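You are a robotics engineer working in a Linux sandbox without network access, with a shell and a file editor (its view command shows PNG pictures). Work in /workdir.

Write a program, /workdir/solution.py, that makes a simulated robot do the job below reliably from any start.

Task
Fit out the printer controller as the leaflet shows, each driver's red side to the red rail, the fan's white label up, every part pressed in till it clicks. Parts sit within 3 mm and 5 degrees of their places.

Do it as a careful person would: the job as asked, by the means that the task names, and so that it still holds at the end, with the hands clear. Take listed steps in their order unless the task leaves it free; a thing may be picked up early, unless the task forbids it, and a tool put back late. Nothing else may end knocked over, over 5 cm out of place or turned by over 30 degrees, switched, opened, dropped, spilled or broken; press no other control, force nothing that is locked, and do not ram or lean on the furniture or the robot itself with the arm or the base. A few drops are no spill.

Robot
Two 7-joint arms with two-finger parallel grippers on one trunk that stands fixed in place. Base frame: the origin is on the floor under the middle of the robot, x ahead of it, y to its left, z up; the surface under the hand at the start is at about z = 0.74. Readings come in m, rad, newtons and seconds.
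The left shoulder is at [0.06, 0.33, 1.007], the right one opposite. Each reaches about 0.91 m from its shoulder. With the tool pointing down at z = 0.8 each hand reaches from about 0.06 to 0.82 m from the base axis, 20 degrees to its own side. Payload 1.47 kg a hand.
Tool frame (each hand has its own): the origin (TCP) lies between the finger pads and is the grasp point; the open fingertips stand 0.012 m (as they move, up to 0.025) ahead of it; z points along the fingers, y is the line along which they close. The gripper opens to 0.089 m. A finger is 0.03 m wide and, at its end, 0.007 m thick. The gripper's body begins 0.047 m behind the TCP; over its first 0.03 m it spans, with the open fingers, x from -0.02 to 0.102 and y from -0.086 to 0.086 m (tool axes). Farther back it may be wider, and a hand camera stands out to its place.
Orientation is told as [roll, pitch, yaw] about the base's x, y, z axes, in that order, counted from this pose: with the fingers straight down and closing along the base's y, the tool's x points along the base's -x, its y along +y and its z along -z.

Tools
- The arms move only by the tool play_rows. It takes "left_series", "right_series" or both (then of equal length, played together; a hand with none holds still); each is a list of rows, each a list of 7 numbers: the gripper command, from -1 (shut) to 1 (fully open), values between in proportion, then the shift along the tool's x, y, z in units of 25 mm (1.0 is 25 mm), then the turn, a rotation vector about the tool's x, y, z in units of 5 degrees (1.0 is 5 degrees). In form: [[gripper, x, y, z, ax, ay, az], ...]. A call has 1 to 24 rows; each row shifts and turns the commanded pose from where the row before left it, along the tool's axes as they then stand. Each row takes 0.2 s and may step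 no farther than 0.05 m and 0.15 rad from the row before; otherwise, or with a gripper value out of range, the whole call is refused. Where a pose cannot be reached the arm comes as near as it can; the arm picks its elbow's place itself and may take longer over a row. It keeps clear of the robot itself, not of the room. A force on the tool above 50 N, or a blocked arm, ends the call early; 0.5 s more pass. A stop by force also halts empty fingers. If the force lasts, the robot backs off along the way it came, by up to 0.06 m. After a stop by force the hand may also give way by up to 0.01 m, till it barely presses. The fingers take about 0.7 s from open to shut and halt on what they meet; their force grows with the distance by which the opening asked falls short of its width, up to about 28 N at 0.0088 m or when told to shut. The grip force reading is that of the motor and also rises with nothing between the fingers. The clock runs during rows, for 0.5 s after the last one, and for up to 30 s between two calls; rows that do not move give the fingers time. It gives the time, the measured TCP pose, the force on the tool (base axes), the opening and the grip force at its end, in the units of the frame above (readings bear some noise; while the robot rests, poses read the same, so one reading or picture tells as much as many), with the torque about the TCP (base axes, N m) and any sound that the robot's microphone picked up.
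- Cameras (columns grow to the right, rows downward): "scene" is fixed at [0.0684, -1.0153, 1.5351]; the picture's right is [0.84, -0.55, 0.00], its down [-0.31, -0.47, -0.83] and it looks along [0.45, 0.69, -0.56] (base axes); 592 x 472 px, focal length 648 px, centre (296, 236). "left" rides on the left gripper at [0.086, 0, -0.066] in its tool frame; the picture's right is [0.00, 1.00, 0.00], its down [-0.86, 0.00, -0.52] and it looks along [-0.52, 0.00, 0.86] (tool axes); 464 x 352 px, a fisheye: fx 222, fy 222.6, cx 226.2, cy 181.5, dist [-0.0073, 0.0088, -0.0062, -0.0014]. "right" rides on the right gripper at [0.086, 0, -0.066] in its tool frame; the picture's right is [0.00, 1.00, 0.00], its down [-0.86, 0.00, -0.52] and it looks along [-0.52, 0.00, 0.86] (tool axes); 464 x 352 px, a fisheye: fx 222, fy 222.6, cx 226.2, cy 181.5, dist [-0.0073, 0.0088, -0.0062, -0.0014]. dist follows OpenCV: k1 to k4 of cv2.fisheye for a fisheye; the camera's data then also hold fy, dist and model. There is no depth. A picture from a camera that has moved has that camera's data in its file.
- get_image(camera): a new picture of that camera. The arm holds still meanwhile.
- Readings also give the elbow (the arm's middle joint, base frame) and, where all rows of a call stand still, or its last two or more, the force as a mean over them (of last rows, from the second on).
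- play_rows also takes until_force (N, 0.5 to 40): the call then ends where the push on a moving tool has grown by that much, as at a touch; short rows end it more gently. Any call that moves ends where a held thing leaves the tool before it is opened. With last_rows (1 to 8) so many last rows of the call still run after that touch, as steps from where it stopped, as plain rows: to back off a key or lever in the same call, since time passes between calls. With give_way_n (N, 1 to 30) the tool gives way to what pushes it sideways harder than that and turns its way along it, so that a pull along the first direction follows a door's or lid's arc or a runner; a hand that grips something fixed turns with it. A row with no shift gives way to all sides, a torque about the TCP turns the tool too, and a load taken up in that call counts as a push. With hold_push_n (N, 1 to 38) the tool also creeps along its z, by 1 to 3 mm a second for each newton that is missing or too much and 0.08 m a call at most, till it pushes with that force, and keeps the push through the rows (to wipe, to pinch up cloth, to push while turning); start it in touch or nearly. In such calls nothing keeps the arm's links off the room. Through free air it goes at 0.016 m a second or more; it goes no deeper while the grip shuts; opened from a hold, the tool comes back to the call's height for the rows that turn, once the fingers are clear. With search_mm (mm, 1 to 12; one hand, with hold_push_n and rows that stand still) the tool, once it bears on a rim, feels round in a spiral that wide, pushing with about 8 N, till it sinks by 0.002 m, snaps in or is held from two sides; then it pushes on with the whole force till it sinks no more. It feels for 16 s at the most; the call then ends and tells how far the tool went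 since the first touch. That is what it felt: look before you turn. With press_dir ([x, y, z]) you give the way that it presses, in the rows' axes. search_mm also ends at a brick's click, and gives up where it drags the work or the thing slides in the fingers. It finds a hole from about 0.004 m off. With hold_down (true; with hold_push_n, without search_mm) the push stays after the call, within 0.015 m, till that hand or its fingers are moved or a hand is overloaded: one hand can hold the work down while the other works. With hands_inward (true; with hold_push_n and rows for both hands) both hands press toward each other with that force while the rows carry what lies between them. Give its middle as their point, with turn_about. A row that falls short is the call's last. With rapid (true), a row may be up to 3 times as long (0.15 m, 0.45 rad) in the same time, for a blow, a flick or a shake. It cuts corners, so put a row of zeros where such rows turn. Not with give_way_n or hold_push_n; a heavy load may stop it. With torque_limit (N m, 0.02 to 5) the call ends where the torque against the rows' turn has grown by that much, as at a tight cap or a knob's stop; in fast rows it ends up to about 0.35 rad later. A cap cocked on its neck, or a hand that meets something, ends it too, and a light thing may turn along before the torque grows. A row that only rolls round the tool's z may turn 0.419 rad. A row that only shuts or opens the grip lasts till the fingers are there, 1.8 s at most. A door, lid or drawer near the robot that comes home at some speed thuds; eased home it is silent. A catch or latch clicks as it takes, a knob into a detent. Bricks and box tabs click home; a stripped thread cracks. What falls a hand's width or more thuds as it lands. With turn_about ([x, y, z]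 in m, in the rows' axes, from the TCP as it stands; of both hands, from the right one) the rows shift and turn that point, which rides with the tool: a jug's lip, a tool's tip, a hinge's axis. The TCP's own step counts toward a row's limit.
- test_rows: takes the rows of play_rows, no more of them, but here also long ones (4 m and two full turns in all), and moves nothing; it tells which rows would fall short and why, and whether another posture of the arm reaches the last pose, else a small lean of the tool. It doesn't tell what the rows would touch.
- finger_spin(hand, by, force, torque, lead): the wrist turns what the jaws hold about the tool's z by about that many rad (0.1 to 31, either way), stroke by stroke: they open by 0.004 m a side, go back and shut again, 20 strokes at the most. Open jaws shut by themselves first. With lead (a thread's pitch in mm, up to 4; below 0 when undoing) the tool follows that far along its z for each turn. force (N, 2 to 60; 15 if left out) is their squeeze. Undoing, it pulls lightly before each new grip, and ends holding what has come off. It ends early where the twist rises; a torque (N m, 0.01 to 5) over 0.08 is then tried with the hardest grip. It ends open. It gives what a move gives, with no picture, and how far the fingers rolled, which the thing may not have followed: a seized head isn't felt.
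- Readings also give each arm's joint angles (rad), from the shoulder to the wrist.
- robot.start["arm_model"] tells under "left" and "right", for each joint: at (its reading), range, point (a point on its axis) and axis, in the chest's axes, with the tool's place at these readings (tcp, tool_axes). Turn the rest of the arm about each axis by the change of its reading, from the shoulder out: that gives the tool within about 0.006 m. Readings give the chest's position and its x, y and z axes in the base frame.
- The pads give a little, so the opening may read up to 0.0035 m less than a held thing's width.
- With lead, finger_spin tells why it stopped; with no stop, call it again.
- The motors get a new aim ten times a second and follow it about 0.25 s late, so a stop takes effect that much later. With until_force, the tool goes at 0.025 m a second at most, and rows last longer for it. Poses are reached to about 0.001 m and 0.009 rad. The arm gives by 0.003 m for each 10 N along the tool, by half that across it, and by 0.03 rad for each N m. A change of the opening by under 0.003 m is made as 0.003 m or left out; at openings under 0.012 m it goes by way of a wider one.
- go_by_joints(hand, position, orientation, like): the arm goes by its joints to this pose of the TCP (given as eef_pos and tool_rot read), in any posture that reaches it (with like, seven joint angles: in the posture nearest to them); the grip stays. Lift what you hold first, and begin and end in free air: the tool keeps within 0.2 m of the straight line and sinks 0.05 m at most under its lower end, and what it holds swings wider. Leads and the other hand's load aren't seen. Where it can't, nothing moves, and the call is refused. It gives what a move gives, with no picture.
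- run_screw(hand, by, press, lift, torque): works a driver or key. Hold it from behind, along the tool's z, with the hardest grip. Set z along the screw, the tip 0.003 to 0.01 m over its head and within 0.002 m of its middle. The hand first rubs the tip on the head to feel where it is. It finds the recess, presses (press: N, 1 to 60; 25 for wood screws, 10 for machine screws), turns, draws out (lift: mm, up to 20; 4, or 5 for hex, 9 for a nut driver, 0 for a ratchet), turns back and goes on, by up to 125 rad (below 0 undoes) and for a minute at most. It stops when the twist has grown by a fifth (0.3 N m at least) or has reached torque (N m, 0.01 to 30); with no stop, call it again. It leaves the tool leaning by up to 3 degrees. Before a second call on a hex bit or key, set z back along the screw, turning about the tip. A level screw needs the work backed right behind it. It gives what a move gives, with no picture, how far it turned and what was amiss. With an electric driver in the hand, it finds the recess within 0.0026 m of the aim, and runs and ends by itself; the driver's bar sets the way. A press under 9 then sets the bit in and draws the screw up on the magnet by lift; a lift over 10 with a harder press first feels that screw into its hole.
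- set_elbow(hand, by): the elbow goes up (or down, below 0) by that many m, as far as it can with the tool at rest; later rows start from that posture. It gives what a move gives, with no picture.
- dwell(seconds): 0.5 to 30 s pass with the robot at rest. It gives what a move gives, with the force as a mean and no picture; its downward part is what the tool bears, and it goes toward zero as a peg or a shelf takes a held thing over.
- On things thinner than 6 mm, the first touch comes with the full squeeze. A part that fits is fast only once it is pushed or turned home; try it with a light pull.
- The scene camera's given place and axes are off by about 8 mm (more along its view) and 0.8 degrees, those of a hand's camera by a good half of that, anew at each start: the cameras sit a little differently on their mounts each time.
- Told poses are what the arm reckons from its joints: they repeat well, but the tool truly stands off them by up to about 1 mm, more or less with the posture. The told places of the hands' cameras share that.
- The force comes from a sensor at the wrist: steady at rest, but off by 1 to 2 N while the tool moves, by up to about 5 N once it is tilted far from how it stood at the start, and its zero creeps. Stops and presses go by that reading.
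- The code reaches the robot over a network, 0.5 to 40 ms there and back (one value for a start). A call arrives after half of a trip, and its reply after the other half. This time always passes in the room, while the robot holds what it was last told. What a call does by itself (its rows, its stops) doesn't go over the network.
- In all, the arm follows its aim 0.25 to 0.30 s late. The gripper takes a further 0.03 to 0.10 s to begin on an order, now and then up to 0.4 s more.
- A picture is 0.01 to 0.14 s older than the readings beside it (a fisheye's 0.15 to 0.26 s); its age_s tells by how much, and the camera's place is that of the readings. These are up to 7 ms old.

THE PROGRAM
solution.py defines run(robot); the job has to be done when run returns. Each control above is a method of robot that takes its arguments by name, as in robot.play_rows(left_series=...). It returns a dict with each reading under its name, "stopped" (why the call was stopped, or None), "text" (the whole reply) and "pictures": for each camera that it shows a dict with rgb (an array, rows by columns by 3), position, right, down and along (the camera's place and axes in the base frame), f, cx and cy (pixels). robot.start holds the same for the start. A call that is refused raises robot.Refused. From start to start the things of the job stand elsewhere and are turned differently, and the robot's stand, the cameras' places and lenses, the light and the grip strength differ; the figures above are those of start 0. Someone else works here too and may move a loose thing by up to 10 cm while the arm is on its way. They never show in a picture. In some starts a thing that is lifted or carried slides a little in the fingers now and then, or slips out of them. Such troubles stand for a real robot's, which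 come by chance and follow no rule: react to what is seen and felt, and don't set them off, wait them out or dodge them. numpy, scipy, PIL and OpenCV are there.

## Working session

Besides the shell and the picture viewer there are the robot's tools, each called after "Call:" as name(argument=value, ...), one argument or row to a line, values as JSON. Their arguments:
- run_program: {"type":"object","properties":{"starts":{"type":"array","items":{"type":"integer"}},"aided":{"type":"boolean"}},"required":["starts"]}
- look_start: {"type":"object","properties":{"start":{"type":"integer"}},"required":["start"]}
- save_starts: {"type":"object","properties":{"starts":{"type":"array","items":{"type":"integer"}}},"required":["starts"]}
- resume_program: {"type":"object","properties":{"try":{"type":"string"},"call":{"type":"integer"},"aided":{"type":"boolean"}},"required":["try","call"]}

Start 0 reads:
clock: 0.0
left_eef_pos: [0.4508, 0.1071, 1.0116]
left_tool_rot: [0.0, -0.003, 0.0]
left_force: [0.0, 0.0, 0.1]
left_wrist_torque: [0.0, 0.0, 0.0]
left_width: 0.0889
left_grasp_force: 0.1
left_joint angles: [0.48, -0.094, 0.037, 2.018, 0.003, 1.215, -2.625]
left_elbow: [0.081, 0.3169, 1.3041]
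right_eef_pos: [0.3822, -0.2617, 1.0762]
right_tool_rot: [0.0, -0.002, -0.002]
right_force: [-0.1, 0.1, 0.0]
right_wrist_torque: [-0.01, -0.02, 0.0]
right_width: 0.0889
right_grasp_force: 0.1
right_joint angles: [1.286, -0.768, -0.716, 2.171, -0.475, 1.595, -2.426]
right_elbow: [0.0439, -0.508, 1.2452]
chest position: [0.0001, -0.0001, 1.0071]
chest axes: [[1.0, -0.0002, 0.0], [0.0002, 1.0, 0.0], [0.0, 0.0, 1.0]]
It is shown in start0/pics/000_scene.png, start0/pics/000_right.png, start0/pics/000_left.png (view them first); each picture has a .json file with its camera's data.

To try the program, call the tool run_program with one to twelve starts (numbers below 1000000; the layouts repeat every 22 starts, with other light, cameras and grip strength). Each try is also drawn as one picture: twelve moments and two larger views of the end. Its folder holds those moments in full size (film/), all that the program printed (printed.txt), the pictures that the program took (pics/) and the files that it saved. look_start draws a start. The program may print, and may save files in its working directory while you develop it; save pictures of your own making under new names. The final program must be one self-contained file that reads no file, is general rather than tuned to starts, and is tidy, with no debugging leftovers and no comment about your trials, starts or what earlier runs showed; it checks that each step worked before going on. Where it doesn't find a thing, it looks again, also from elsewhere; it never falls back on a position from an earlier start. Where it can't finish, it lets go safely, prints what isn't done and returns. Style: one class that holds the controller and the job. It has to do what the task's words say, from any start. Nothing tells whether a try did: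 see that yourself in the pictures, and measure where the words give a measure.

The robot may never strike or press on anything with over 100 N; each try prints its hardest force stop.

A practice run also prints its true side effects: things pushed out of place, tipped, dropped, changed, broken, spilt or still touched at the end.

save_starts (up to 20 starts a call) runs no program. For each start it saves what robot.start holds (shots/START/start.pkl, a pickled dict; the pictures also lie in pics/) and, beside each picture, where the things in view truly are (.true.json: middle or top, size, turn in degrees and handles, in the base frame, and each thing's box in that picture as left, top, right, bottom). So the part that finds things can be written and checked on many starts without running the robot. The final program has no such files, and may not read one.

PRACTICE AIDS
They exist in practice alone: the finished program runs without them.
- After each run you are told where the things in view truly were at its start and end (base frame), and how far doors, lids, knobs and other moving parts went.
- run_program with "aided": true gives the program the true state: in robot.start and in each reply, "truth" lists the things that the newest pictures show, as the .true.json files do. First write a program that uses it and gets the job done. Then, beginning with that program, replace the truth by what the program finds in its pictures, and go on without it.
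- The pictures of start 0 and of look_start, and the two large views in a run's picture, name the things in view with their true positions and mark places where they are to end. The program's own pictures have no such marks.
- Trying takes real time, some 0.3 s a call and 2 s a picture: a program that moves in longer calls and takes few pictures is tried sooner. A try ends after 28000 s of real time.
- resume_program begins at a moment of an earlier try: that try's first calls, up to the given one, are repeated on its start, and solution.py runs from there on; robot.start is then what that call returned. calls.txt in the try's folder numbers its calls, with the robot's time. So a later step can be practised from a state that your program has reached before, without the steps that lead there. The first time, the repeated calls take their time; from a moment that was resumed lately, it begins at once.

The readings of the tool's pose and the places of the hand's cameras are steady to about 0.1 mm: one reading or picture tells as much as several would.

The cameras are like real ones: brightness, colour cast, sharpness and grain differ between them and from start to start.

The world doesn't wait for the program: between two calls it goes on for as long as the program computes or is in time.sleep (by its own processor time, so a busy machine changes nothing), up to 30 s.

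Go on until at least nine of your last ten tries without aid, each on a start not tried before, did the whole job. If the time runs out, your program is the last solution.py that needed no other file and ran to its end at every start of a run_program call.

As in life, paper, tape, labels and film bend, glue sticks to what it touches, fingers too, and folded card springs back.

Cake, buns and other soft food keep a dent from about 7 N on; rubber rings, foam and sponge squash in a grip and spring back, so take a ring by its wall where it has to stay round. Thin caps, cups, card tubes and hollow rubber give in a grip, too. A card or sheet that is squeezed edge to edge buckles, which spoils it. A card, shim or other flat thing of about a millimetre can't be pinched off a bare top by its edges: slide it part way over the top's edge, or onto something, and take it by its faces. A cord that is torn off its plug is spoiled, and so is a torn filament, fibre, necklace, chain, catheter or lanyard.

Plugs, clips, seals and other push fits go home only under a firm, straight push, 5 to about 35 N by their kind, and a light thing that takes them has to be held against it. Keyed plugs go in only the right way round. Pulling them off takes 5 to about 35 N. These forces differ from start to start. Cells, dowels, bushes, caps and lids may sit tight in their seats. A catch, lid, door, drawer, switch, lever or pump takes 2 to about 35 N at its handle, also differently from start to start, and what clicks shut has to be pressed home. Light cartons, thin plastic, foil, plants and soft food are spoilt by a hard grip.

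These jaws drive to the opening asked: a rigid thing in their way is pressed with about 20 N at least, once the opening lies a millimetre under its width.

```bash
cd /workdir; ls -laR . | head -50; cat start0/pics/*.json; nproc; free -g; python3 -c "import cv2, scipy, numpy; print(cv2.__version__, scipy.__version__, numpy.__version__)"; pip list 2>/dev/null
```

```text
.:
total 16
drwxr-xr-x  4 agent agent 4096 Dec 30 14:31 .
drwxr-xr-x 22 root  root  4096 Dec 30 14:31 ..
drwxr-xr-x  2 agent agent 4096 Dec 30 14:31 pics
drwxr-xr-x  3 agent agent 4096 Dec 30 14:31 start0

./pics:
total 8
drwxr-xr-x 2 agent agent 4096 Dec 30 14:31 .
drwxr-xr-x 4 agent agent 4096 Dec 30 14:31 ..

./start0:
total 12
drwxr-xr-x 3 agent agent 4096 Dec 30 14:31 .
drwxr-xr-x 4 agent agent 4096 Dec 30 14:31 ..
drwxr-xr-x 2 agent agent 4096 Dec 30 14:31 pics

./start0/pics:
total 964
drwxr-xr-x 2 agent agent   4096 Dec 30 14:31 .
drwxr-xr-x 3 agent agent   4096 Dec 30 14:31 ..
-rw-r--r-- 1 agent agent    272 Jan  1  1970 000_left.json
-rw-r--r-- 1 agent agent 239953 Jan  1  1970 000_left.png
-rw-r--r-- 1 agent agent    275 Jan  1  1970 000_right.json
-rw-r--r-- 1 agent agent 250623 Jan  1  1970 000_right.png
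-rw-r--r-- 1 agent agent    197 Jan  1  1970 000_scene.json
-rw-r--r-- 1 agent agent 470937 Jan  1  1970 000_scene.png
{"position": [0.364, 0.1066, 1.078], "right": [0.0013, 1.0, -0.0023], "down": [0.8546, 0.0001, 0.5194], "along": [0.5194, -0.0026, -0.8546], "f": 222.0, "cx": 226.2, "cy": 181.5, "fy": 222.6, "dist": [-0.0073, 0.0088, -0.0062, -0.0014], "model": "fisheye", "age_s": 0.183}{"position": [0.2944, -0.2609, 1.142], "right": [0.0037, 1.0, -0.0011], "down": [0.8558, -0.0026, 0.5174], "along": [0.5174, -0.0028, -0.8558], "f": 222.0, "cx": 226.2, "cy": 181.5, "fy": 222.6, "dist": [-0.0073, 0.0088, -0.0062, -0.0014], "model": "fisheye", "age_s": 0.217}{"position": [0.0684, -1.0153, 1.5351], "right": [0.8382, -0.5454, 0.0], "down": [-0.3054, -0.4694, -0.8285], "along": [0.4518, 0.6944, -0.56], "f": 648.4, "cx": 296.0, "cy": 236.0, "age_s": 0.111}2
               total        used        free      shared  buff/cache   available
Mem:               3           0           3           0           0           3
Swap:              0           0           0
4.12.0 1.16.1 2.3.5
```

View /workdir/start0/pics/000_scene.png

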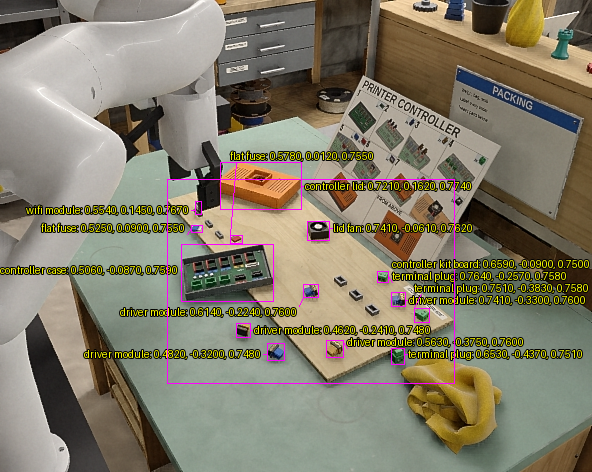

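View /workdir/start0/pics/000_left.png

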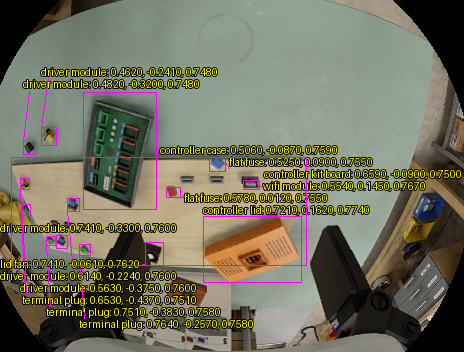

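View /workdir/start0/pics/000_right.png

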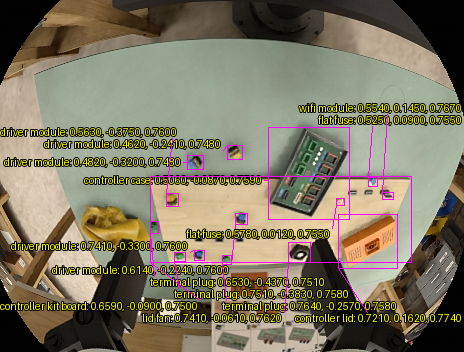

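Call:
save_starts(
  starts=[0,1,2,3,4,5,6,7,8,9,10,11,12,13,14,15,16,17,18,19],
)

```text
shots/0: start.pkl, pics/000_scene.true.json, pics/000_right.true.json, pics/000_left.true.json
shots/1: start.pkl, pics/000_scene.true.json, pics/000_right.true.json, pics/000_left.true.json
shots/2: start.pkl, pics/000_scene.true.json, pics/000_right.true.json, pics/000_left.true.json
shots/3: start.pkl, pics/000_scene.true.json, pics/000_right.true.json, pics/000_left.true.json
shots/4: start.pkl, pics/000_scene.true.json, pics/000_right.true.json, pics/000_left.true.json
shots/5: start.pkl, pics/000_scene.true.json, pics/000_right.true.json, pics/000_left.true.json
shots/6: start.pkl, pics/000_scene.true.json, pics/000_right.true.json, pics/000_left.true.json
shots/7: start.pkl, pics/000_scene.true.json, pics/000_right.true.json, pics/000_left.true.json
shots/8: start.pkl, pics/000_scene.true.json, pics/000_right.true.json, pics/000_left.true.json
shots/9: start.pkl, pics/000_scene.true.json, pics/000_right.true.json, pics/000_left.true.json
shots/10: start.pkl, pics/000_scene.true.json, pics/000_right.true.json, pics/000_left.true.json
shots/11: start.pkl, pics/000_scene.true.json, pics/000_right.true.json, pics/000_left.true.json
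shots/12: start.pkl, pics/000_scene.true.json, pics/000_right.true.json, pics/000_left.true.json
shots/13: start.pkl, pics/000_scene.true.json, pics/000_right.true.json, pics/000_left.true.json
shots/14: start.pkl, pics/000_scene.true.json, pics/000_right.true.json, pics/000_left.true.json
shots/15: start.pkl, pics/000_scene.true.json, pics/000_right.true.json, pics/000_left.true.json
shots/16: start.pkl, pics/000_scene.true.json, pics/000_right.true.json, pics/000_left.true.json
shots/17: start.pkl, pics/000_scene.true.json, pics/000_right.true.json, pics/000_left.true.json
shots/18: start.pkl, pics/000_scene.true.json, pics/000_right.true.json, pics/000_left.true.json
shots/19: start.pkl, pics/000_scene.true.json, pics/000_right.true.json, pics/000_left.true.json
```

```bash
cd /workdir; ls -R shots | head -40; cat shots/0/pics/*scene*.true.json; python3 --version; which gcc g++ cc clang; python3 -c "import torch" ; python3 -c "import sklearn"; python3 -c "import matplotlib"; python3 -c "import numba"; lscpu | head -40
```

```text
shots:
0
1
10
11
12
13
14
15
16
17
18
19
2
3
4
5
6
7
8
9

shots/0:
pics
start.pkl

shots/0/pics:
000_left.json
000_left.png
000_left.true.json
000_right.json
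000_right.png
000_right.true.json
000_scene.json
000_scene.png
000_scene.true.json

shots/1:
pics
start.pkl
{"time_s": 0.0, "things": [{"name": "controller case", "centre": [0.506, -0.087, 0.759], "size": [0.168, 0.108, 0.02], "yaw": -21.0, "tilt": 6, "foot_top_z": [0.739, 0.779], "box": [181, 244, 273, 301]}, {"name": "driver module", "centre": [0.741, -0.33, 0.76], "size": [0.017, 0.021, 0.023], "yaw": 149.0, "tilt": 103, "foot_top_z": [0.749, 0.771], "box": [391, 292, 405, 306]}, {"name": "driver module", "centre": [0.482, -0.32, 0.748], "size": [0.017, 0.021, 0.023], "yaw": -62.0, "tilt": 103, "foot_top_z": [0.737, 0.759], "box": [267, 343, 284, 360]}, {"name": "driver module", "centre": [0.614, -0.224, 0.76], "size": [0.017, 0.021, 0.023], "yaw": 163.0, "tilt": 103, "foot_top_z": [0.749, 0.771], "box": [303, 284, 318, 297]}, {"name": "driver module", "centre": [0.462, -0.241, 0.748], "size": [0.017, 0.021, 0.023], "yaw": 35.0, "tilt": 103, "foot_top_z": [0.737, 0.759], "box": [236, 323, 250, 337]}, {"name": "driver module", "centre": [0.563, -0.375, 0.76], "size": [0.017, 0.021, 0.023], "yaw": -169.0, "tilt": 103, "foot_top_z": [0.749, 0.771], "box": [326, 340, 343, 357]}, {"name": "terminal plug", "centre": [0.653, -0.437, 0.751], "size": [0.018, 0.013, 0.023], "yaw": -6.0, "tilt": 180, "foot_top_z": [0.74, 0.763], "box": [391, 348, 404, 364]}, {"name": "terminal plug", "centre": [0.751, -0.383, 0.758], "size": [0.018, 0.013, 0.023], "yaw": 13.0, "tilt": 90, "foot_top_z": [0.752, 0.765], "box": [414, 308, 429, 322]}, {"name": "terminal plug", "centre": [0.764, -0.257, 0.758], "size": [0.018, 0.013, 0.023], "yaw": -57.0, "tilt": 90, "foot_top_z": [0.752, 0.765], "box": [377, 271, 388, 282]}, {"name": "flat fuse", "centre": [0.578, 0.012, 0.755], "size": [0.019, 0.005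, 0.02], "yaw": 10.0, "tilt": 90, "foot_top_z": [0.752, 0.757], "box": [230, 235, 242, 243]}, {"name": "flat fuse", "centre": [0.525, 0.09, 0.755], "size": [0.019, 0.005, 0.02], "yaw": -132.0, "tilt": 90, "foot_top_z": [0.752, 0.757], "box": [191, 225, 202, 232]}, {"name": "wifi module", "centre": [0.554, 0.145, 0.767], "size": [0.025, 0.005, 0.028], "yaw": -90.0, "tilt": 0, "foot_top_z": [0.754, 0.781], "box": [195, 201, 201, 214]}, {"name": "controller lid", "centre": [0.721, 0.162, 0.774], "size": [0.168, 0.108, 0.044], "yaw": 120.0, "tilt": 0, "foot_top_z": [0.752, 0.796], "box": [220, 162, 301, 209]}, {"name": "lid fan", "centre": [0.741, -0.061, 0.762], "size": [0.04, 0.04, 0.02], "yaw": -22.0, "tilt": 0, "foot_top_z": [0.752, 0.772], "box": [307, 221, 329, 240]}, {"name": "controller kit board", "centre": [0.659, -0.09, 0.75], "size": [0.66, 0.28, 0.021], "yaw": -90.0, "tilt": 0, "foot_top_z": [0.74, 0.761], "box": [167, 179, 454, 383]}]}Python 3.13.15which: no gcc in (/usr/local/sbin:/usr/local/bin:/usr/sbin:/usr/bin:/sbin:/bin)
which: no g++ in (/usr/local/sbin:/usr/local/bin:/usr/sbin:/usr/bin:/sbin:/bin)
which: no cc in (/usr/local/sbin:/usr/local/bin:/usr/sbin:/usr/bin:/sbin:/bin)
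which: no clang in (/usr/local/sbin:/usr/local/bin:/usr/sbin:/usr/bin:/sbin:/bin)
Traceback (most recent call last):
  File "<string>", line 1, in <module>
    import torch
ModuleNotFoundError: No module named 'torch'
Traceback (most recent call last):
  File "<string>", line 1, in <module>
    import sklearn
ModuleNotFoundError: No module named 'sklearn'
Traceback (most recent call last):
  File "<string>", line 1, in <module>
    import matplotlib
ModuleNotFoundError: No module named 'matplotlib'
Traceback (most recent call last):
  File "<string>", line 1, in <module>
    import numba
ModuleNotFoundError: No module named 'numba'
bash: lscpu: command not found
```

View /workdir/tmp/a.png

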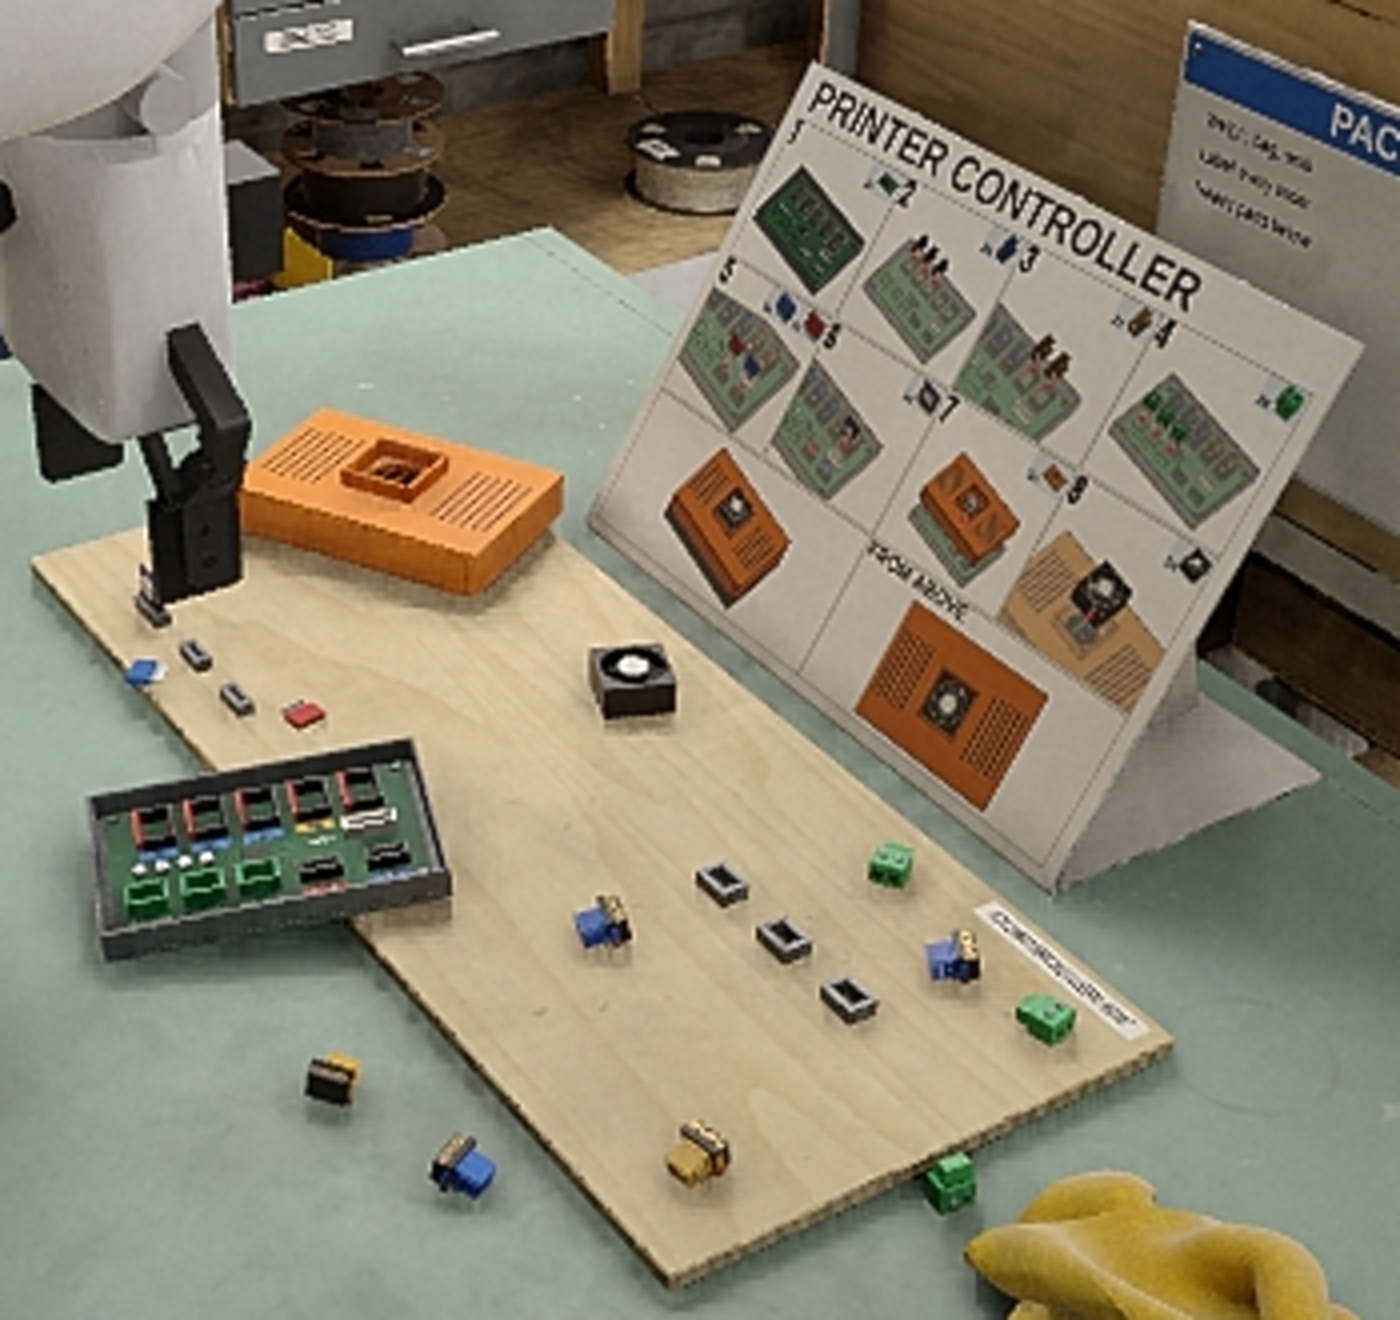

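View /workdir/tmp/b.png

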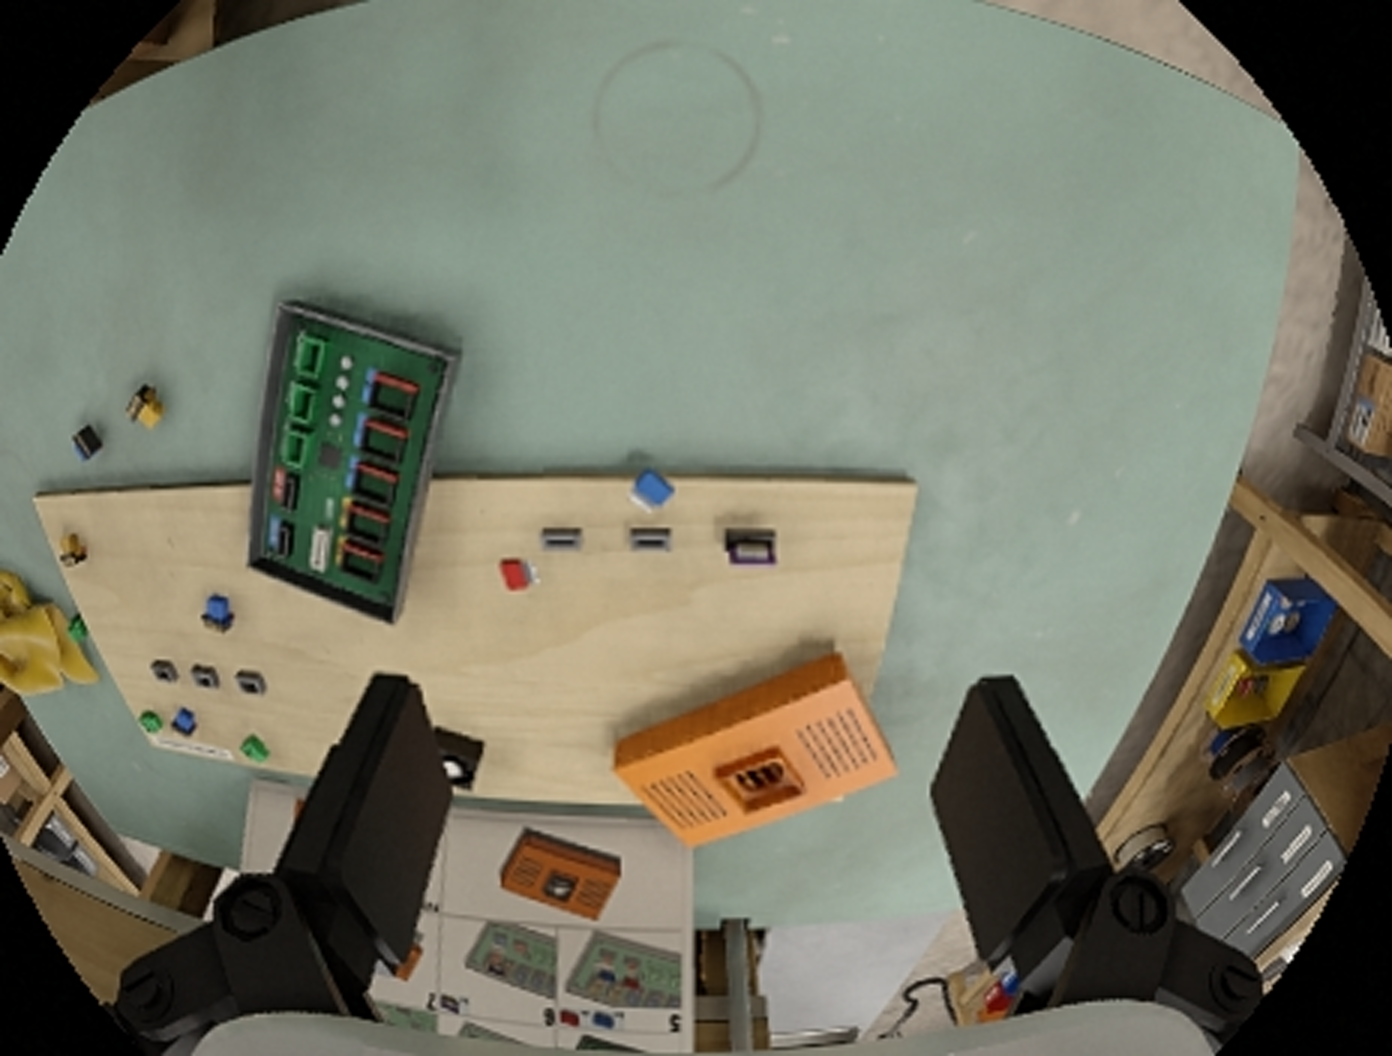

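Call:
save_starts(
  starts=[20,21,22,23,24,25,44,45],
)

```text
shots/20: start.pkl, pics/000_scene.true.json, pics/000_right.true.json, pics/000_left.true.json
shots/21: start.pkl, pics/000_scene.true.json, pics/000_right.true.json, pics/000_left.true.json
shots/22: start.pkl, pics/000_scene.true.json, pics/000_right.true.json, pics/000_left.true.json
shots/23: start.pkl, pics/000_scene.true.json, pics/000_right.true.json, pics/000_left.true.json
shots/24: start.pkl, pics/000_scene.true.json, pics/000_right.true.json, pics/000_left.true.json
shots/25: start.pkl, pics/000_scene.true.json, pics/000_right.true.json, pics/000_left.true.json
shots/44: start.pkl, pics/000_scene.true.json, pics/000_right.true.json, pics/000_left.true.json
shots/45: start.pkl, pics/000_scene.true.json, pics/000_right.true.json, pics/000_left.true.json
```

```bash
cd /workdir; python3 - <<'E'
import json,glob
for s in list(range(26)):
    th={}
    best=None
    for c in ['scene','left','right']:
        t=json.load(open(f'shots/{s}/pics/000_{c}.true.json'))['things']
        for x in t: th[(x['name'],tuple(x['centre']))]=x
    print('---',s,len(th))
    by={}
    for x in th.values(): by.setdefault(x['name'],[]).append(x)
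    for n in sorted(by):
        print('  ',n[:16].ljust(16),' | '.join('%.3f %.3f %.3f y%d t%d'%(*x['centre'],x['yaw'],x['tilt']) for x in by[n]))
E
```

```text
--- 0 15
   controller case  0.506 -0.087 0.759 y-21 t6
   controller kit b 0.659 -0.090 0.750 y-90 t0
   controller lid   0.721 0.162 0.774 y120 t0
   driver module    0.741 -0.330 0.760 y149 t103 | 0.482 -0.320 0.748 y-62 t103 | 0.614 -0.224 0.760 y163 t103 | 0.462 -0.241 0.748 y35 t103 | 0.563 -0.375 0.760 y-169 t103
   flat fuse        0.578 0.012 0.755 y10 t90 | 0.525 0.090 0.755 y-132 t90
   lid fan          0.741 -0.061 0.762 y-22 t0
   terminal plug    0.653 -0.437 0.751 y-6 t180 | 0.751 -0.383 0.758 y13 t90 | 0.764 -0.257 0.758 y-57 t90
   wifi module      0.554 0.145 0.767 y-90 t0
--- 1 15
   controller case  0.653 0.018 0.762 y-91 t0
   controller lid   0.710 0.294 0.774 y-92 t0
   driver module    0.822 -0.199 0.760 y-115 t103 | 0.517 -0.058 0.748 y-133 t103 | 0.713 -0.284 0.760 y-71 t103 | 0.530 0.050 0.748 y-142 t103 | 0.812 -0.240 0.760 y-104 t103
   flat fuse        0.613 0.330 0.755 y132 t90 | 0.590 0.157 0.755 y4 t90
   lid fan          0.810 -0.088 0.762 y-21 t0Traceback (most recent call last):
  File "<stdin>", line 12, in <module>
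  File "<stdin>", line 12, in <genexpr>
KeyError: 'yaw'
```

```bash
cd /workdir; python3 - <<'E'
import json,glob
for s in list(range(1,26)):
    th={}
    best=None
    for c in ['scene','left','right']:
        t=json.load(open(f'shots/{s}/pics/000_{c}.true.json'))['things']
        for x in t:
            k=(x['name'],tuple(x.get('centre',x.get('top',[0]))))
            if k not in th or len(x)>len(th[k]): th[k]=x
    print('---',s,len(th))
    by={}
    for x in th.values(): by.setdefault(x['name'],[]).append(x)
    for n in sorted(by):
        print('  ',n[-9:].ljust(9),' | '.join('%.3f %.3f %.3f y%s t%s'%(*x['centre'],int(x['yaw']) if 'yaw' in x else '?',x.get('tilt')) for x in by[n]).replace('0.','.'))
E
python3 - <<'E'
import json
for x in json.load(open('/workdir/shots/1/pics/000_scene.true.json'))['things']:
    if 'yaw' not in x: print(x)
E
```

```text
--- 1 15
   ller case .653 .018 .762 y-91 t0
   oller lid .710 .294 .774 y-92 t0
   er module .822 -.199 .760 y-115 t103 | .517 -.058 .748 y-133 t103 | .713 -.284 .760 y-71 t103 | .530 .050 .748 y-142 t103 | .812 -.240 .760 y-104 t103
   flat fuse .613 .330 .755 y132 t90 | .590 .157 .755 y4 t90
   lid fan   .810 -.088 .762 y-21 t0
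   bre cloth .708 -.463 .760 y? tNone
   inal plug .699 -.215 .758 y99 t90 | .718 -.329 .749 y-133 t90 | .782 -.279 .758 y63 t90
   fi module .611 .254 .767 y-91 t0
--- 2 15
   ller case .497 -.057 .758 y47 t5
   kit board .661 -.059 .750 y-91 t0
   oller lid .716 .217 .774 y-96 t0
   er module .544 -.347 .760 y48 t103 | .524 -.286 .760 y-110 t103 | .611 -.259 .760 y7 t103 | .467 -.206 .748 y143 t103 | .742 -.272 .760 y114 t103
   flat fuse .534 .225 .755 y-41 t90 | .587 .083 .755 y86 t90
   lid fan   .727 -.156 .762 y-94 t0
   inal plug .659 -.280 .758 y-116 t90 | .687 -.369 .758 y127 t90 | .732 -.203 .758 y-32 t90
   fi module .561 .178 .767 y-91 t0
--- 3 15
   ller case .443 -.085 .757 y12 t5
   kit board .613 -.049 .750 y-91 t0
   oller lid .642 .151 .774 y149 t0
   er module .690 -.237 .760 y38 t103 | .412 .057 .748 y-99 t103 | .554 -.324 .760 y-165 t103 | .450 -.185 .748 y-141 t103 | .613 -.359 .760 y-83 t103
   flat fuse .447 .046 .743 y174 t90 | .476 .086 .755 y43 t90
   lid fan   .702 -.126 .762 y74 t0
   inal plug .652 -.211 .758 y-148 t90 | .665 -.310 .758 y-119 t90 | .567 -.188 .758 y3 t90
   fi module .511 .187 .767 y-91 t0
--- 4 14
   ller case .599 .010 .762 y-90 t0
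   oller lid .705 .261 .774 y-161 t0
   er module .766 -.196 .760 y149 t103 | .494 -.151 .748 y-73 t103 | .698 -.311 .760 y-8 t103 | .478 .097 .748 y63 t103 | .616 -.296 .760 y180 t103
   flat fuse .500 .073 .743 y-69 t90 | .505 .281 .743 y-170 t90
   lid fan   .722 .073 .762 y75 t0
   inal plug .722 -.204 .758 y109 t90 | .818 -.127 .750 y1 t90 | .723 -.171 .758 y-4 t90
   fi module .554 .245 .767 y-90 t0
--- 5 16
   ller case .549 -.040 .762 y-90 t0
   kit board .609 -.040 .750 y-90 t0
   oller lid .643 .157 .774 y28 t0
   er module .688 -.232 .760 y-59 t103 | .448 .074 .748 y52 t103 | .695 -.270 .760 y18 t103 | .427 -.147 .748 y-161 t103 | .544 -.344 .760 y-15 t103
   flat fuse .428 .007 .743 y-20 t90 | .406 -.030 .743 y176 t90
   lid fan   .684 -.103 .762 y-19 t0
   bre cloth .608 -.513 .760 y? tNone
   inal plug .598 -.170 .758 y44 t90 | .597 -.307 .758 y3 t90 | .705 -.170 .758 y-166 t90
   fi module .504 .195 .767 y-90 t0
--- 6 15
   ller case .430 -.038 .757 y157 t5
   kit board .611 -.015 .750 y-90 t0
   oller lid .683 .177 .774 y90 t0
   er module .712 -.240 .760 y-86 t103 | .441 -.245 .748 y102 t103 | .742 -.188 .760 y-14 t103 | .456 .077 .748 y-49 t103 | .569 -.085 .760 y6 t103
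   flat fuse .479 .245 .755 y-92 t90 | .536 .299 .755 y-16 t90
   lid fan   .579 -.016 .762 y177 t0
   inal plug .624 -.176 .758 y26 t90 | .540 -.312 .758 y-10 t90 | .673 -.214 .758 y-122 t90
   fi module .505 .220 .767 y-90 t0
--- 7 15
   ller case .549 -.040 .762 y-90 t0
   kit board .609 -.040 .750 y-90 t0
   oller lid .660 .158 .774 y57 t0
   er module .658 -.368 .760 y-157 t103 | .411 -.070 .748 y156 t103 | .599 -.362 .760 y-5 t103 | .458 -.059 .753 y-174 t145 | .643 -.327 .760 y-20 t103
   flat fuse .424 .110 .743 y47 t90 | .508 .243 .755 y42 t90
   lid fan   .665 .002 .762 y-139 t0
   inal plug .738 -.237 .758 y-139 t90 | .535 -.343 .758 y87 t90 | .500 -.317 .758 y71 t90
   fi module .504 .195 .767 y-90 t0
--- 8 14
   ller case .649 -.040 .762 y-90 t0
   oller lid .751 .195 .774 y45 t0
   er module .733 -.329 .760 y7 t103 | .500 -.212 .748 y-138 t103 | .769 -.328 .760 y47 t103 | .545 -.096 .748 y-88 t103 | .826 -.235 .760 y97 t103
   flat fuse .545 -.130 .743 y-126 t90 | .518 .097 .743 y-179 t90
   lid fan   .800 -.112 .762 y14 t0
   inal plug .772 -.185 .758 y33 t90 | .700 -.279 .758 y-72 t90 | .604 -.325 .758 y50 t90
   fi module .604 .195 .767 y-90 t0
--- 9 16
   ller case .549 -.006 .762 y-112 t0
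   kit board .606 .010 .750 y-90 t0
   oller lid .661 .214 .774 y-167 t0
   er module .652 -.311 .760 y-62 t103 | .416 -.149 .748 y-154 t103 | .694 -.261 .760 y19 t103 | .430 .040 .748 y13 t103 | .677 -.160 .760 y100 t103
   flat fuse .526 -.160 .755 y108 t90 | .546 .154 .755 y-72 t90
   lid fan   .731 .020 .762 y-20 t0
   bre cloth .608 -.463 .760 y? tNone
   inal plug .717 -.149 .758 y110 t90 | .595 -.146 .758 y-22 t90 | .588 -.217 .758 y-66 t90
   fi module .499 .245 .767 y-90 t0
--- 10 16
   ller case .457 -.023 .759 y-4 t6
   kit board .609 -.040 .750 y-90 t0
   oller lid .611 .184 .774 y93 t0
   er module .678 -.245 .760 y81 t103 | .429 -.104 .748 y-76 t103 | .496 -.327 .760 y-72 t103 | .435 -.268 .748 y-59 t103 | .602 -.233 .760 y-70 t103
   flat fuse .510 -.112 .755 y-19 t90 | .440 .073 .743 y123 t90
   lid fan   .722 -.153 .762 y-29 t0
   bre cloth .608 -.513 .760 y? tNone
   inal plug .669 -.359 .758 y-71 t90 | .706 -.332 .758 y136 t90 | .624 -.347 .758 y139 t90
   fi module .504 .195 .767 y-90 t0
--- 11 15
   ller case .699 .060 .762 y-90 t0
   kit board .759 .060 .750 y-90 t0
   oller lid .768 .300 .774 y-45 t0
   er module .719 .174 .760 y9 t103 | .589 -.071 .748 y-124 t103 | .779 -.228 .760 y116 t103 | .586 .122 .748 y101 t103 | .728 -.164 .760 y-174 t103
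   flat fuse .590 .200 .743 y12 t90 | .608 -.023 .743 y-170 t90
   lid fan   .830 -.053 .762 y-41 t0
   inal plug .758 -.266 .758 y-13 t90 | .742 -.214 .758 y-84 t90 | .837 -.199 .758 y103 t90
   fi module .654 .295 .767 y-90 t0
--- 12 15
   ller case .584 .001 .762 y5 t0
   kit board .659 .010 .750 y-90 t0
   oller lid .708 .190 .774 y87 t0
   er module .657 -.338 .748 y-92 t103 | .520 -.108 .760 y-115 t103 | .747 -.261 .760 y-32 t103 | .492 -.178 .748 y40 t103 | .542 -.293 .760 y-59 t103
   flat fuse .574 .148 .755 y85 t90 | .463 -.025 .743 y-159 t90
   lid fan   .715 -.025 .762 y105 t0
   inal plug .780 -.212 .758 y-46 t90 | .659 -.187 .758 y115 t90 | .732 -.194 .758 y14 t90
   fi module .554 .245 .767 y-90 t0
--- 13 14
   ller case .568 .000 .762 y-94 t0
   oller lid .739 .266 .774 y-78 t0
   er module .734 -.259 .760 y73 t103 | .556 -.218 .760 y77 t103 | .660 -.235 .760 y-137 t103 | .476 .026 .748 y164 t103 | .735 -.223 .760 y-91 t103
   flat fuse .537 -.142 .755 y-133 t90 | .520 .216 .755 y115 t90
   lid fan   .785 .029 .762 y121 t0
   inal plug .553 -.264 .758 y-56 t90 | .618 -.185 .758 y-120 t90 | .639 -.127 .758 y98 t90
   fi module .554 .245 .767 y-90 t0
--- 14 16
   ller case .530 -.034 .760 y-8 t2
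   kit board .669 -.022 .750 y-90 t0
   oller lid .702 .186 .774 y119 t0
   er module .788 -.258 .760 y-46 t103 | .535 -.184 .760 y-98 t103 | .695 -.315 .760 y-139 t103 | .490 -.206 .748 y25 t103 | .754 -.182 .760 y156 t103
   flat fuse .550 -.136 .755 y-41 t90 | .558 .064 .755 y7 t90
   lid fan   .729 -.093 .762 y129 t0
   bre cloth .658 -.513 .760 y? tNone
   inal plug .632 -.201 .758 y-132 t90 | .561 -.320 .758 y33 t90 | .730 -.243 .758 y64 t90
   fi module .562 .212 .767 y-90 t0
--- 15 16
   ller case .549 -.040 .762 y-90 t0
   kit board .609 -.040 .750 y-90 t0
   oller lid .606 .213 .774 y-179 t0
   er module .551 -.396 .750 y-104 t105 | .452 -.285 .748 y29 t103 | .733 -.181 .760 y-3 t103 | .401 -.057 .748 y-169 t103 | .529 -.329 .760 y-125 t103
   flat fuse .547 .106 .755 y-31 t90 | .477 .092 .755 y75 t90
   lid fan   .636 .105 .762 y-21 t0
   bre cloth .608 -.513 .760 y? tNone
   inal plug .721 -.265 .758 y-2 t90 | .662 -.381 .751 y-167 t51 | .741 -.223 .758 y28 t90
   fi module .504 .195 .767 y-90 t0
--- 16 15
   ller case .602 -.150 .762 y-90 t0
   kit board .662 -.150 .750 y-90 t0
   oller lid .687 .144 .774 y-51 t0
   er module .634 -.468 .760 y10 t103 | .577 -.376 .760 y-42 t103 | .749 -.408 .760 y37 t103 | .508 -.265 .748 y68 t103 | .772 -.358 .760 y10 t103
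   flat fuse .502 -.153 .743 y52 t90 | .465 -.165 .743 y-54 t90
   lid fan   .770 -.198 .762 y139 t0
   inal plug .583 -.418 .758 y98 t90 | .499 -.424 .749 y94 t90 | .620 -.349 .758 y118 t90
   fi module .558 .085 .767 y-90 t0
--- 17 16
   ller case .619 -.007 .761 y2 t1
   kit board .710 -.045 .750 y-90 t0
   oller lid .712 .148 .774 y-1 t0
   er module .823 -.196 .760 y177 t103 | .549 -.242 .748 y-50 t103 | .679 -.316 .760 y-171 t103 | .553 -.167 .748 y19 t103 | .814 -.277 .760 y73 t103
   flat fuse .658 -.164 .755 y90 t90 | .604 .275 .755 y102 t90
   lid fan   .819 .028 .762 y157 t0
   bre cloth .708 -.513 .760 y? tNone
   inal plug .717 -.321 .758 y-44 t90 | .644 -.311 .758 y0 t90 | .725 -.207 .758 y-84 t90
   fi module .605 .191 .767 y-90 t0
--- 18 14
   ller case .699 -.140 .762 y-90 t0
   oller lid .744 .101 .774 y-104 t0
   er module .866 -.299 .760 y-102 t103 | .590 -.258 .748 y127 t103 | .765 -.340 .760 y103 t103 | .591 -.156 .748 y52 t103 | .715 -.033 .760 y176 t103
   flat fuse .569 -.029 .743 y-153 t90 | .605 -.112 .743 y24 t90
   lid fan   .833 -.225 .762 y163 t0
   inal plug .710 -.460 .758 y135 t90 | .834 -.419 .758 y-5 t90 | .661 -.392 .758 y-85 t90
   fi module .654 .095 .767 y-90 t0
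--- 19 15
   ller case .599 -.090 .762 y-90 t0
   kit board .659 -.090 .750 y-90 t0
   oller lid .713 .130 .774 y47 t0
   er module .769 -.360 .760 y173 t103 | .490 -.164 .748 y172 t103 | .641 -.219 .760 y146 t103 | .466 -.166 .748 y77 t103 | .615 -.400 .760 y99 t103
   flat fuse .498 -.071 .750 y87 t90 | .572 .041 .755 y-29 t90
   lid fan   .788 -.014 .762 y62 t0
   inal plug .697 -.349 .758 y15 t90 | .814 -.226 .749 y-72 t90 | .735 -.252 .758 y-48 t90
   fi module .554 .145 .767 y-90 t0
--- 20 15
   ller case .603 .017 .762 y-91 t0
   oller lid .657 .210 .774 y98 t0
   er module .786 -.137 .760 y51 t103 | .497 -.051 .750 y-164 t105 | .731 -.283 .760 y-176 t103 | .484 .153 .748 y57 t103 | .634 -.356 .751 y85 t0
   flat fuse .462 .046 .743 y-53 t90 | .535 .185 .755 y54 t90
   lid fan   .769 .009 .762 y-18 t0
   bre cloth .658 -.463 .760 y? tNone
   inal plug .742 -.243 .758 y-85 t90 | .695 -.274 .758 y-2 t90 | .724 -.145 .758 y8 t90
   fi module .564 .253 .767 y-91 t0
--- 21 14
   ller case .646 -.043 .762 y-88 t0
   oller lid .730 .211 .774 y48 t0
   er module .600 -.316 .760 y42 t103 | .608 -.188 .760 y76 t103 | .727 -.308 .760 y-31 t103 | .520 -.119 .748 y-114 t103 | .753 -.390 .748 y-84 t103
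   flat fuse .567 -.013 .755 y-49 t90 | .577 .264 .755 y141 t90
   lid fan   .830 .066 .762 y164 t0
   inal plug .782 -.213 .758 y137 t90 | .660 -.360 .758 y113 t90 | .818 -.230 .758 y43 t90
   fi module .593 .190 .767 y-88 t0
--- 22 15
   ller case .506 -.087 .759 y-21 t6
   kit board .659 -.090 .750 y-90 t0
   oller lid .721 .162 .774 y120 t0
   er module .741 -.330 .760 y149 t103 | .482 -.320 .748 y-62 t103 | .614 -.224 .760 y163 t103 | .462 -.241 .748 y35 t103 | .563 -.375 .760 y-169 t103
   flat fuse .578 .012 .755 y10 t90 | .525 .090 .755 y-132 t90
   lid fan   .741 -.061 .762 y-22 t0
   inal plug .653 -.437 .751 y-6 t180 | .751 -.383 .758 y13 t90 | .764 -.257 .758 y-57 t90
   fi module .554 .145 .767 y-90 t0
--- 23 15
   ller case .653 .018 .762 y-91 t0
   oller lid .710 .294 .774 y-92 t0
   er module .822 -.199 .760 y-115 t103 | .517 -.058 .748 y-133 t103 | .713 -.284 .760 y-71 t103 | .530 .050 .748 y-142 t103 | .812 -.240 .760 y-104 t103
   flat fuse .613 .330 .755 y132 t90 | .590 .157 .755 y4 t90
   lid fan   .810 -.088 .762 y-21 t0
   bre cloth .708 -.463 .760 y? tNone
   inal plug .699 -.215 .758 y99 t90 | .718 -.329 .749 y-133 t90 | .782 -.279 .758 y63 t90
   fi module .611 .254 .767 y-91 t0
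--- 24 15
   ller case .497 -.057 .758 y47 t5
   kit board .661 -.059 .750 y-91 t0
   oller lid .716 .217 .774 y-96 t0
   er module .544 -.347 .760 y48 t103 | .524 -.286 .760 y-110 t103 | .611 -.259 .760 y7 t103 | .467 -.206 .748 y143 t103 | .742 -.272 .760 y114 t103
   flat fuse .534 .225 .755 y-41 t90 | .587 .083 .755 y86 t90
   lid fan   .727 -.156 .762 y-94 t0
   inal plug .659 -.280 .758 y-116 t90 | .687 -.369 .758 y127 t90 | .732 -.203 .758 y-32 t90
   fi module .561 .178 .767 y-91 t0
--- 25 15
   ller case .443 -.085 .757 y12 t5
   kit board .613 -.049 .750 y-91 t0
   oller lid .642 .151 .774 y149 t0
   er module .690 -.237 .760 y38 t103 | .412 .057 .748 y-99 t103 | .554 -.324 .760 y-165 t103 | .450 -.185 .748 y-141 t103 | .613 -.359 .760 y-83 t103
   flat fuse .447 .046 .743 y174 t90 | .476 .086 .755 y43 t90
   lid fan   .702 -.126 .762 y74 t0
   inal plug .652 -.211 .758 y-148 t90 | .665 -.310 .758 y-119 t90 | .567 -.188 .758 y3 t90
   fi module .511 .187 .767 y-91 t0
{'name': 'microfibre cloth', 'centre': [0.708, -0.463, 0.76], 'corners': [[0.791, -0.488, 0.741], [0.773, -0.36, 0.741], [0.679, -0.373, 0.755], [0.653, -0.533, 0.741]], 'top_z': 0.797, 'own_corners': [[0.696, -0.448, 0.741], [0.653, -0.533, 0.741], [0.78, -0.477, 0.741], [0.773, -0.36, 0.741]], 'lies_open': 0.22}
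```

```bash
cd /workdir; python3 - <<'E'
import cv2,numpy as np
for g in range(3):
    ims=[]
    for s in range(1+g*9,10+g*9):
        if s==26: s=44
        if s==27: s=45
        im=cv2.imread(f'shots/{s}/pics/000_scene.png'); print(s,im.shape,end=' ')
        im=cv2.resize(im,(592,472))
        cv2.putText(im,str(s),(10,30),0,1,(0,0,255),2); ims.append(im)
    cv2.imwrite(f'tmp/g{g}.png',np.vstack([np.hstack(ims[i*3:i*3+3]) for i in range(3)]))
E
```

```text
1 (472, 592, 3) 2 (472, 592, 3) 3 (472, 592, 3) 4 (472, 592, 3) 5 (472, 592, 3) 6 (472, 592, 3) 7 (472, 592, 3) 8 (472, 592, 3) 9 (472, 592, 3) 10 (472, 592, 3) 11 (472, 592, 3) 12 (472, 592, 3) 13 (472, 592, 3) 14 (472, 592, 3) 15 (472, 592, 3) 16 (472, 592, 3) 17 (472, 592, 3) 18 (472, 592, 3) 19 (472, 592, 3) 20 (472, 592, 3) 21 (472, 592, 3) 22 (472, 592, 3) 23 (472, 592, 3) 24 (472, 592, 3) 25 (472, 592, 3) 44 (472, 592, 3) 45 (472, 592, 3) 
```

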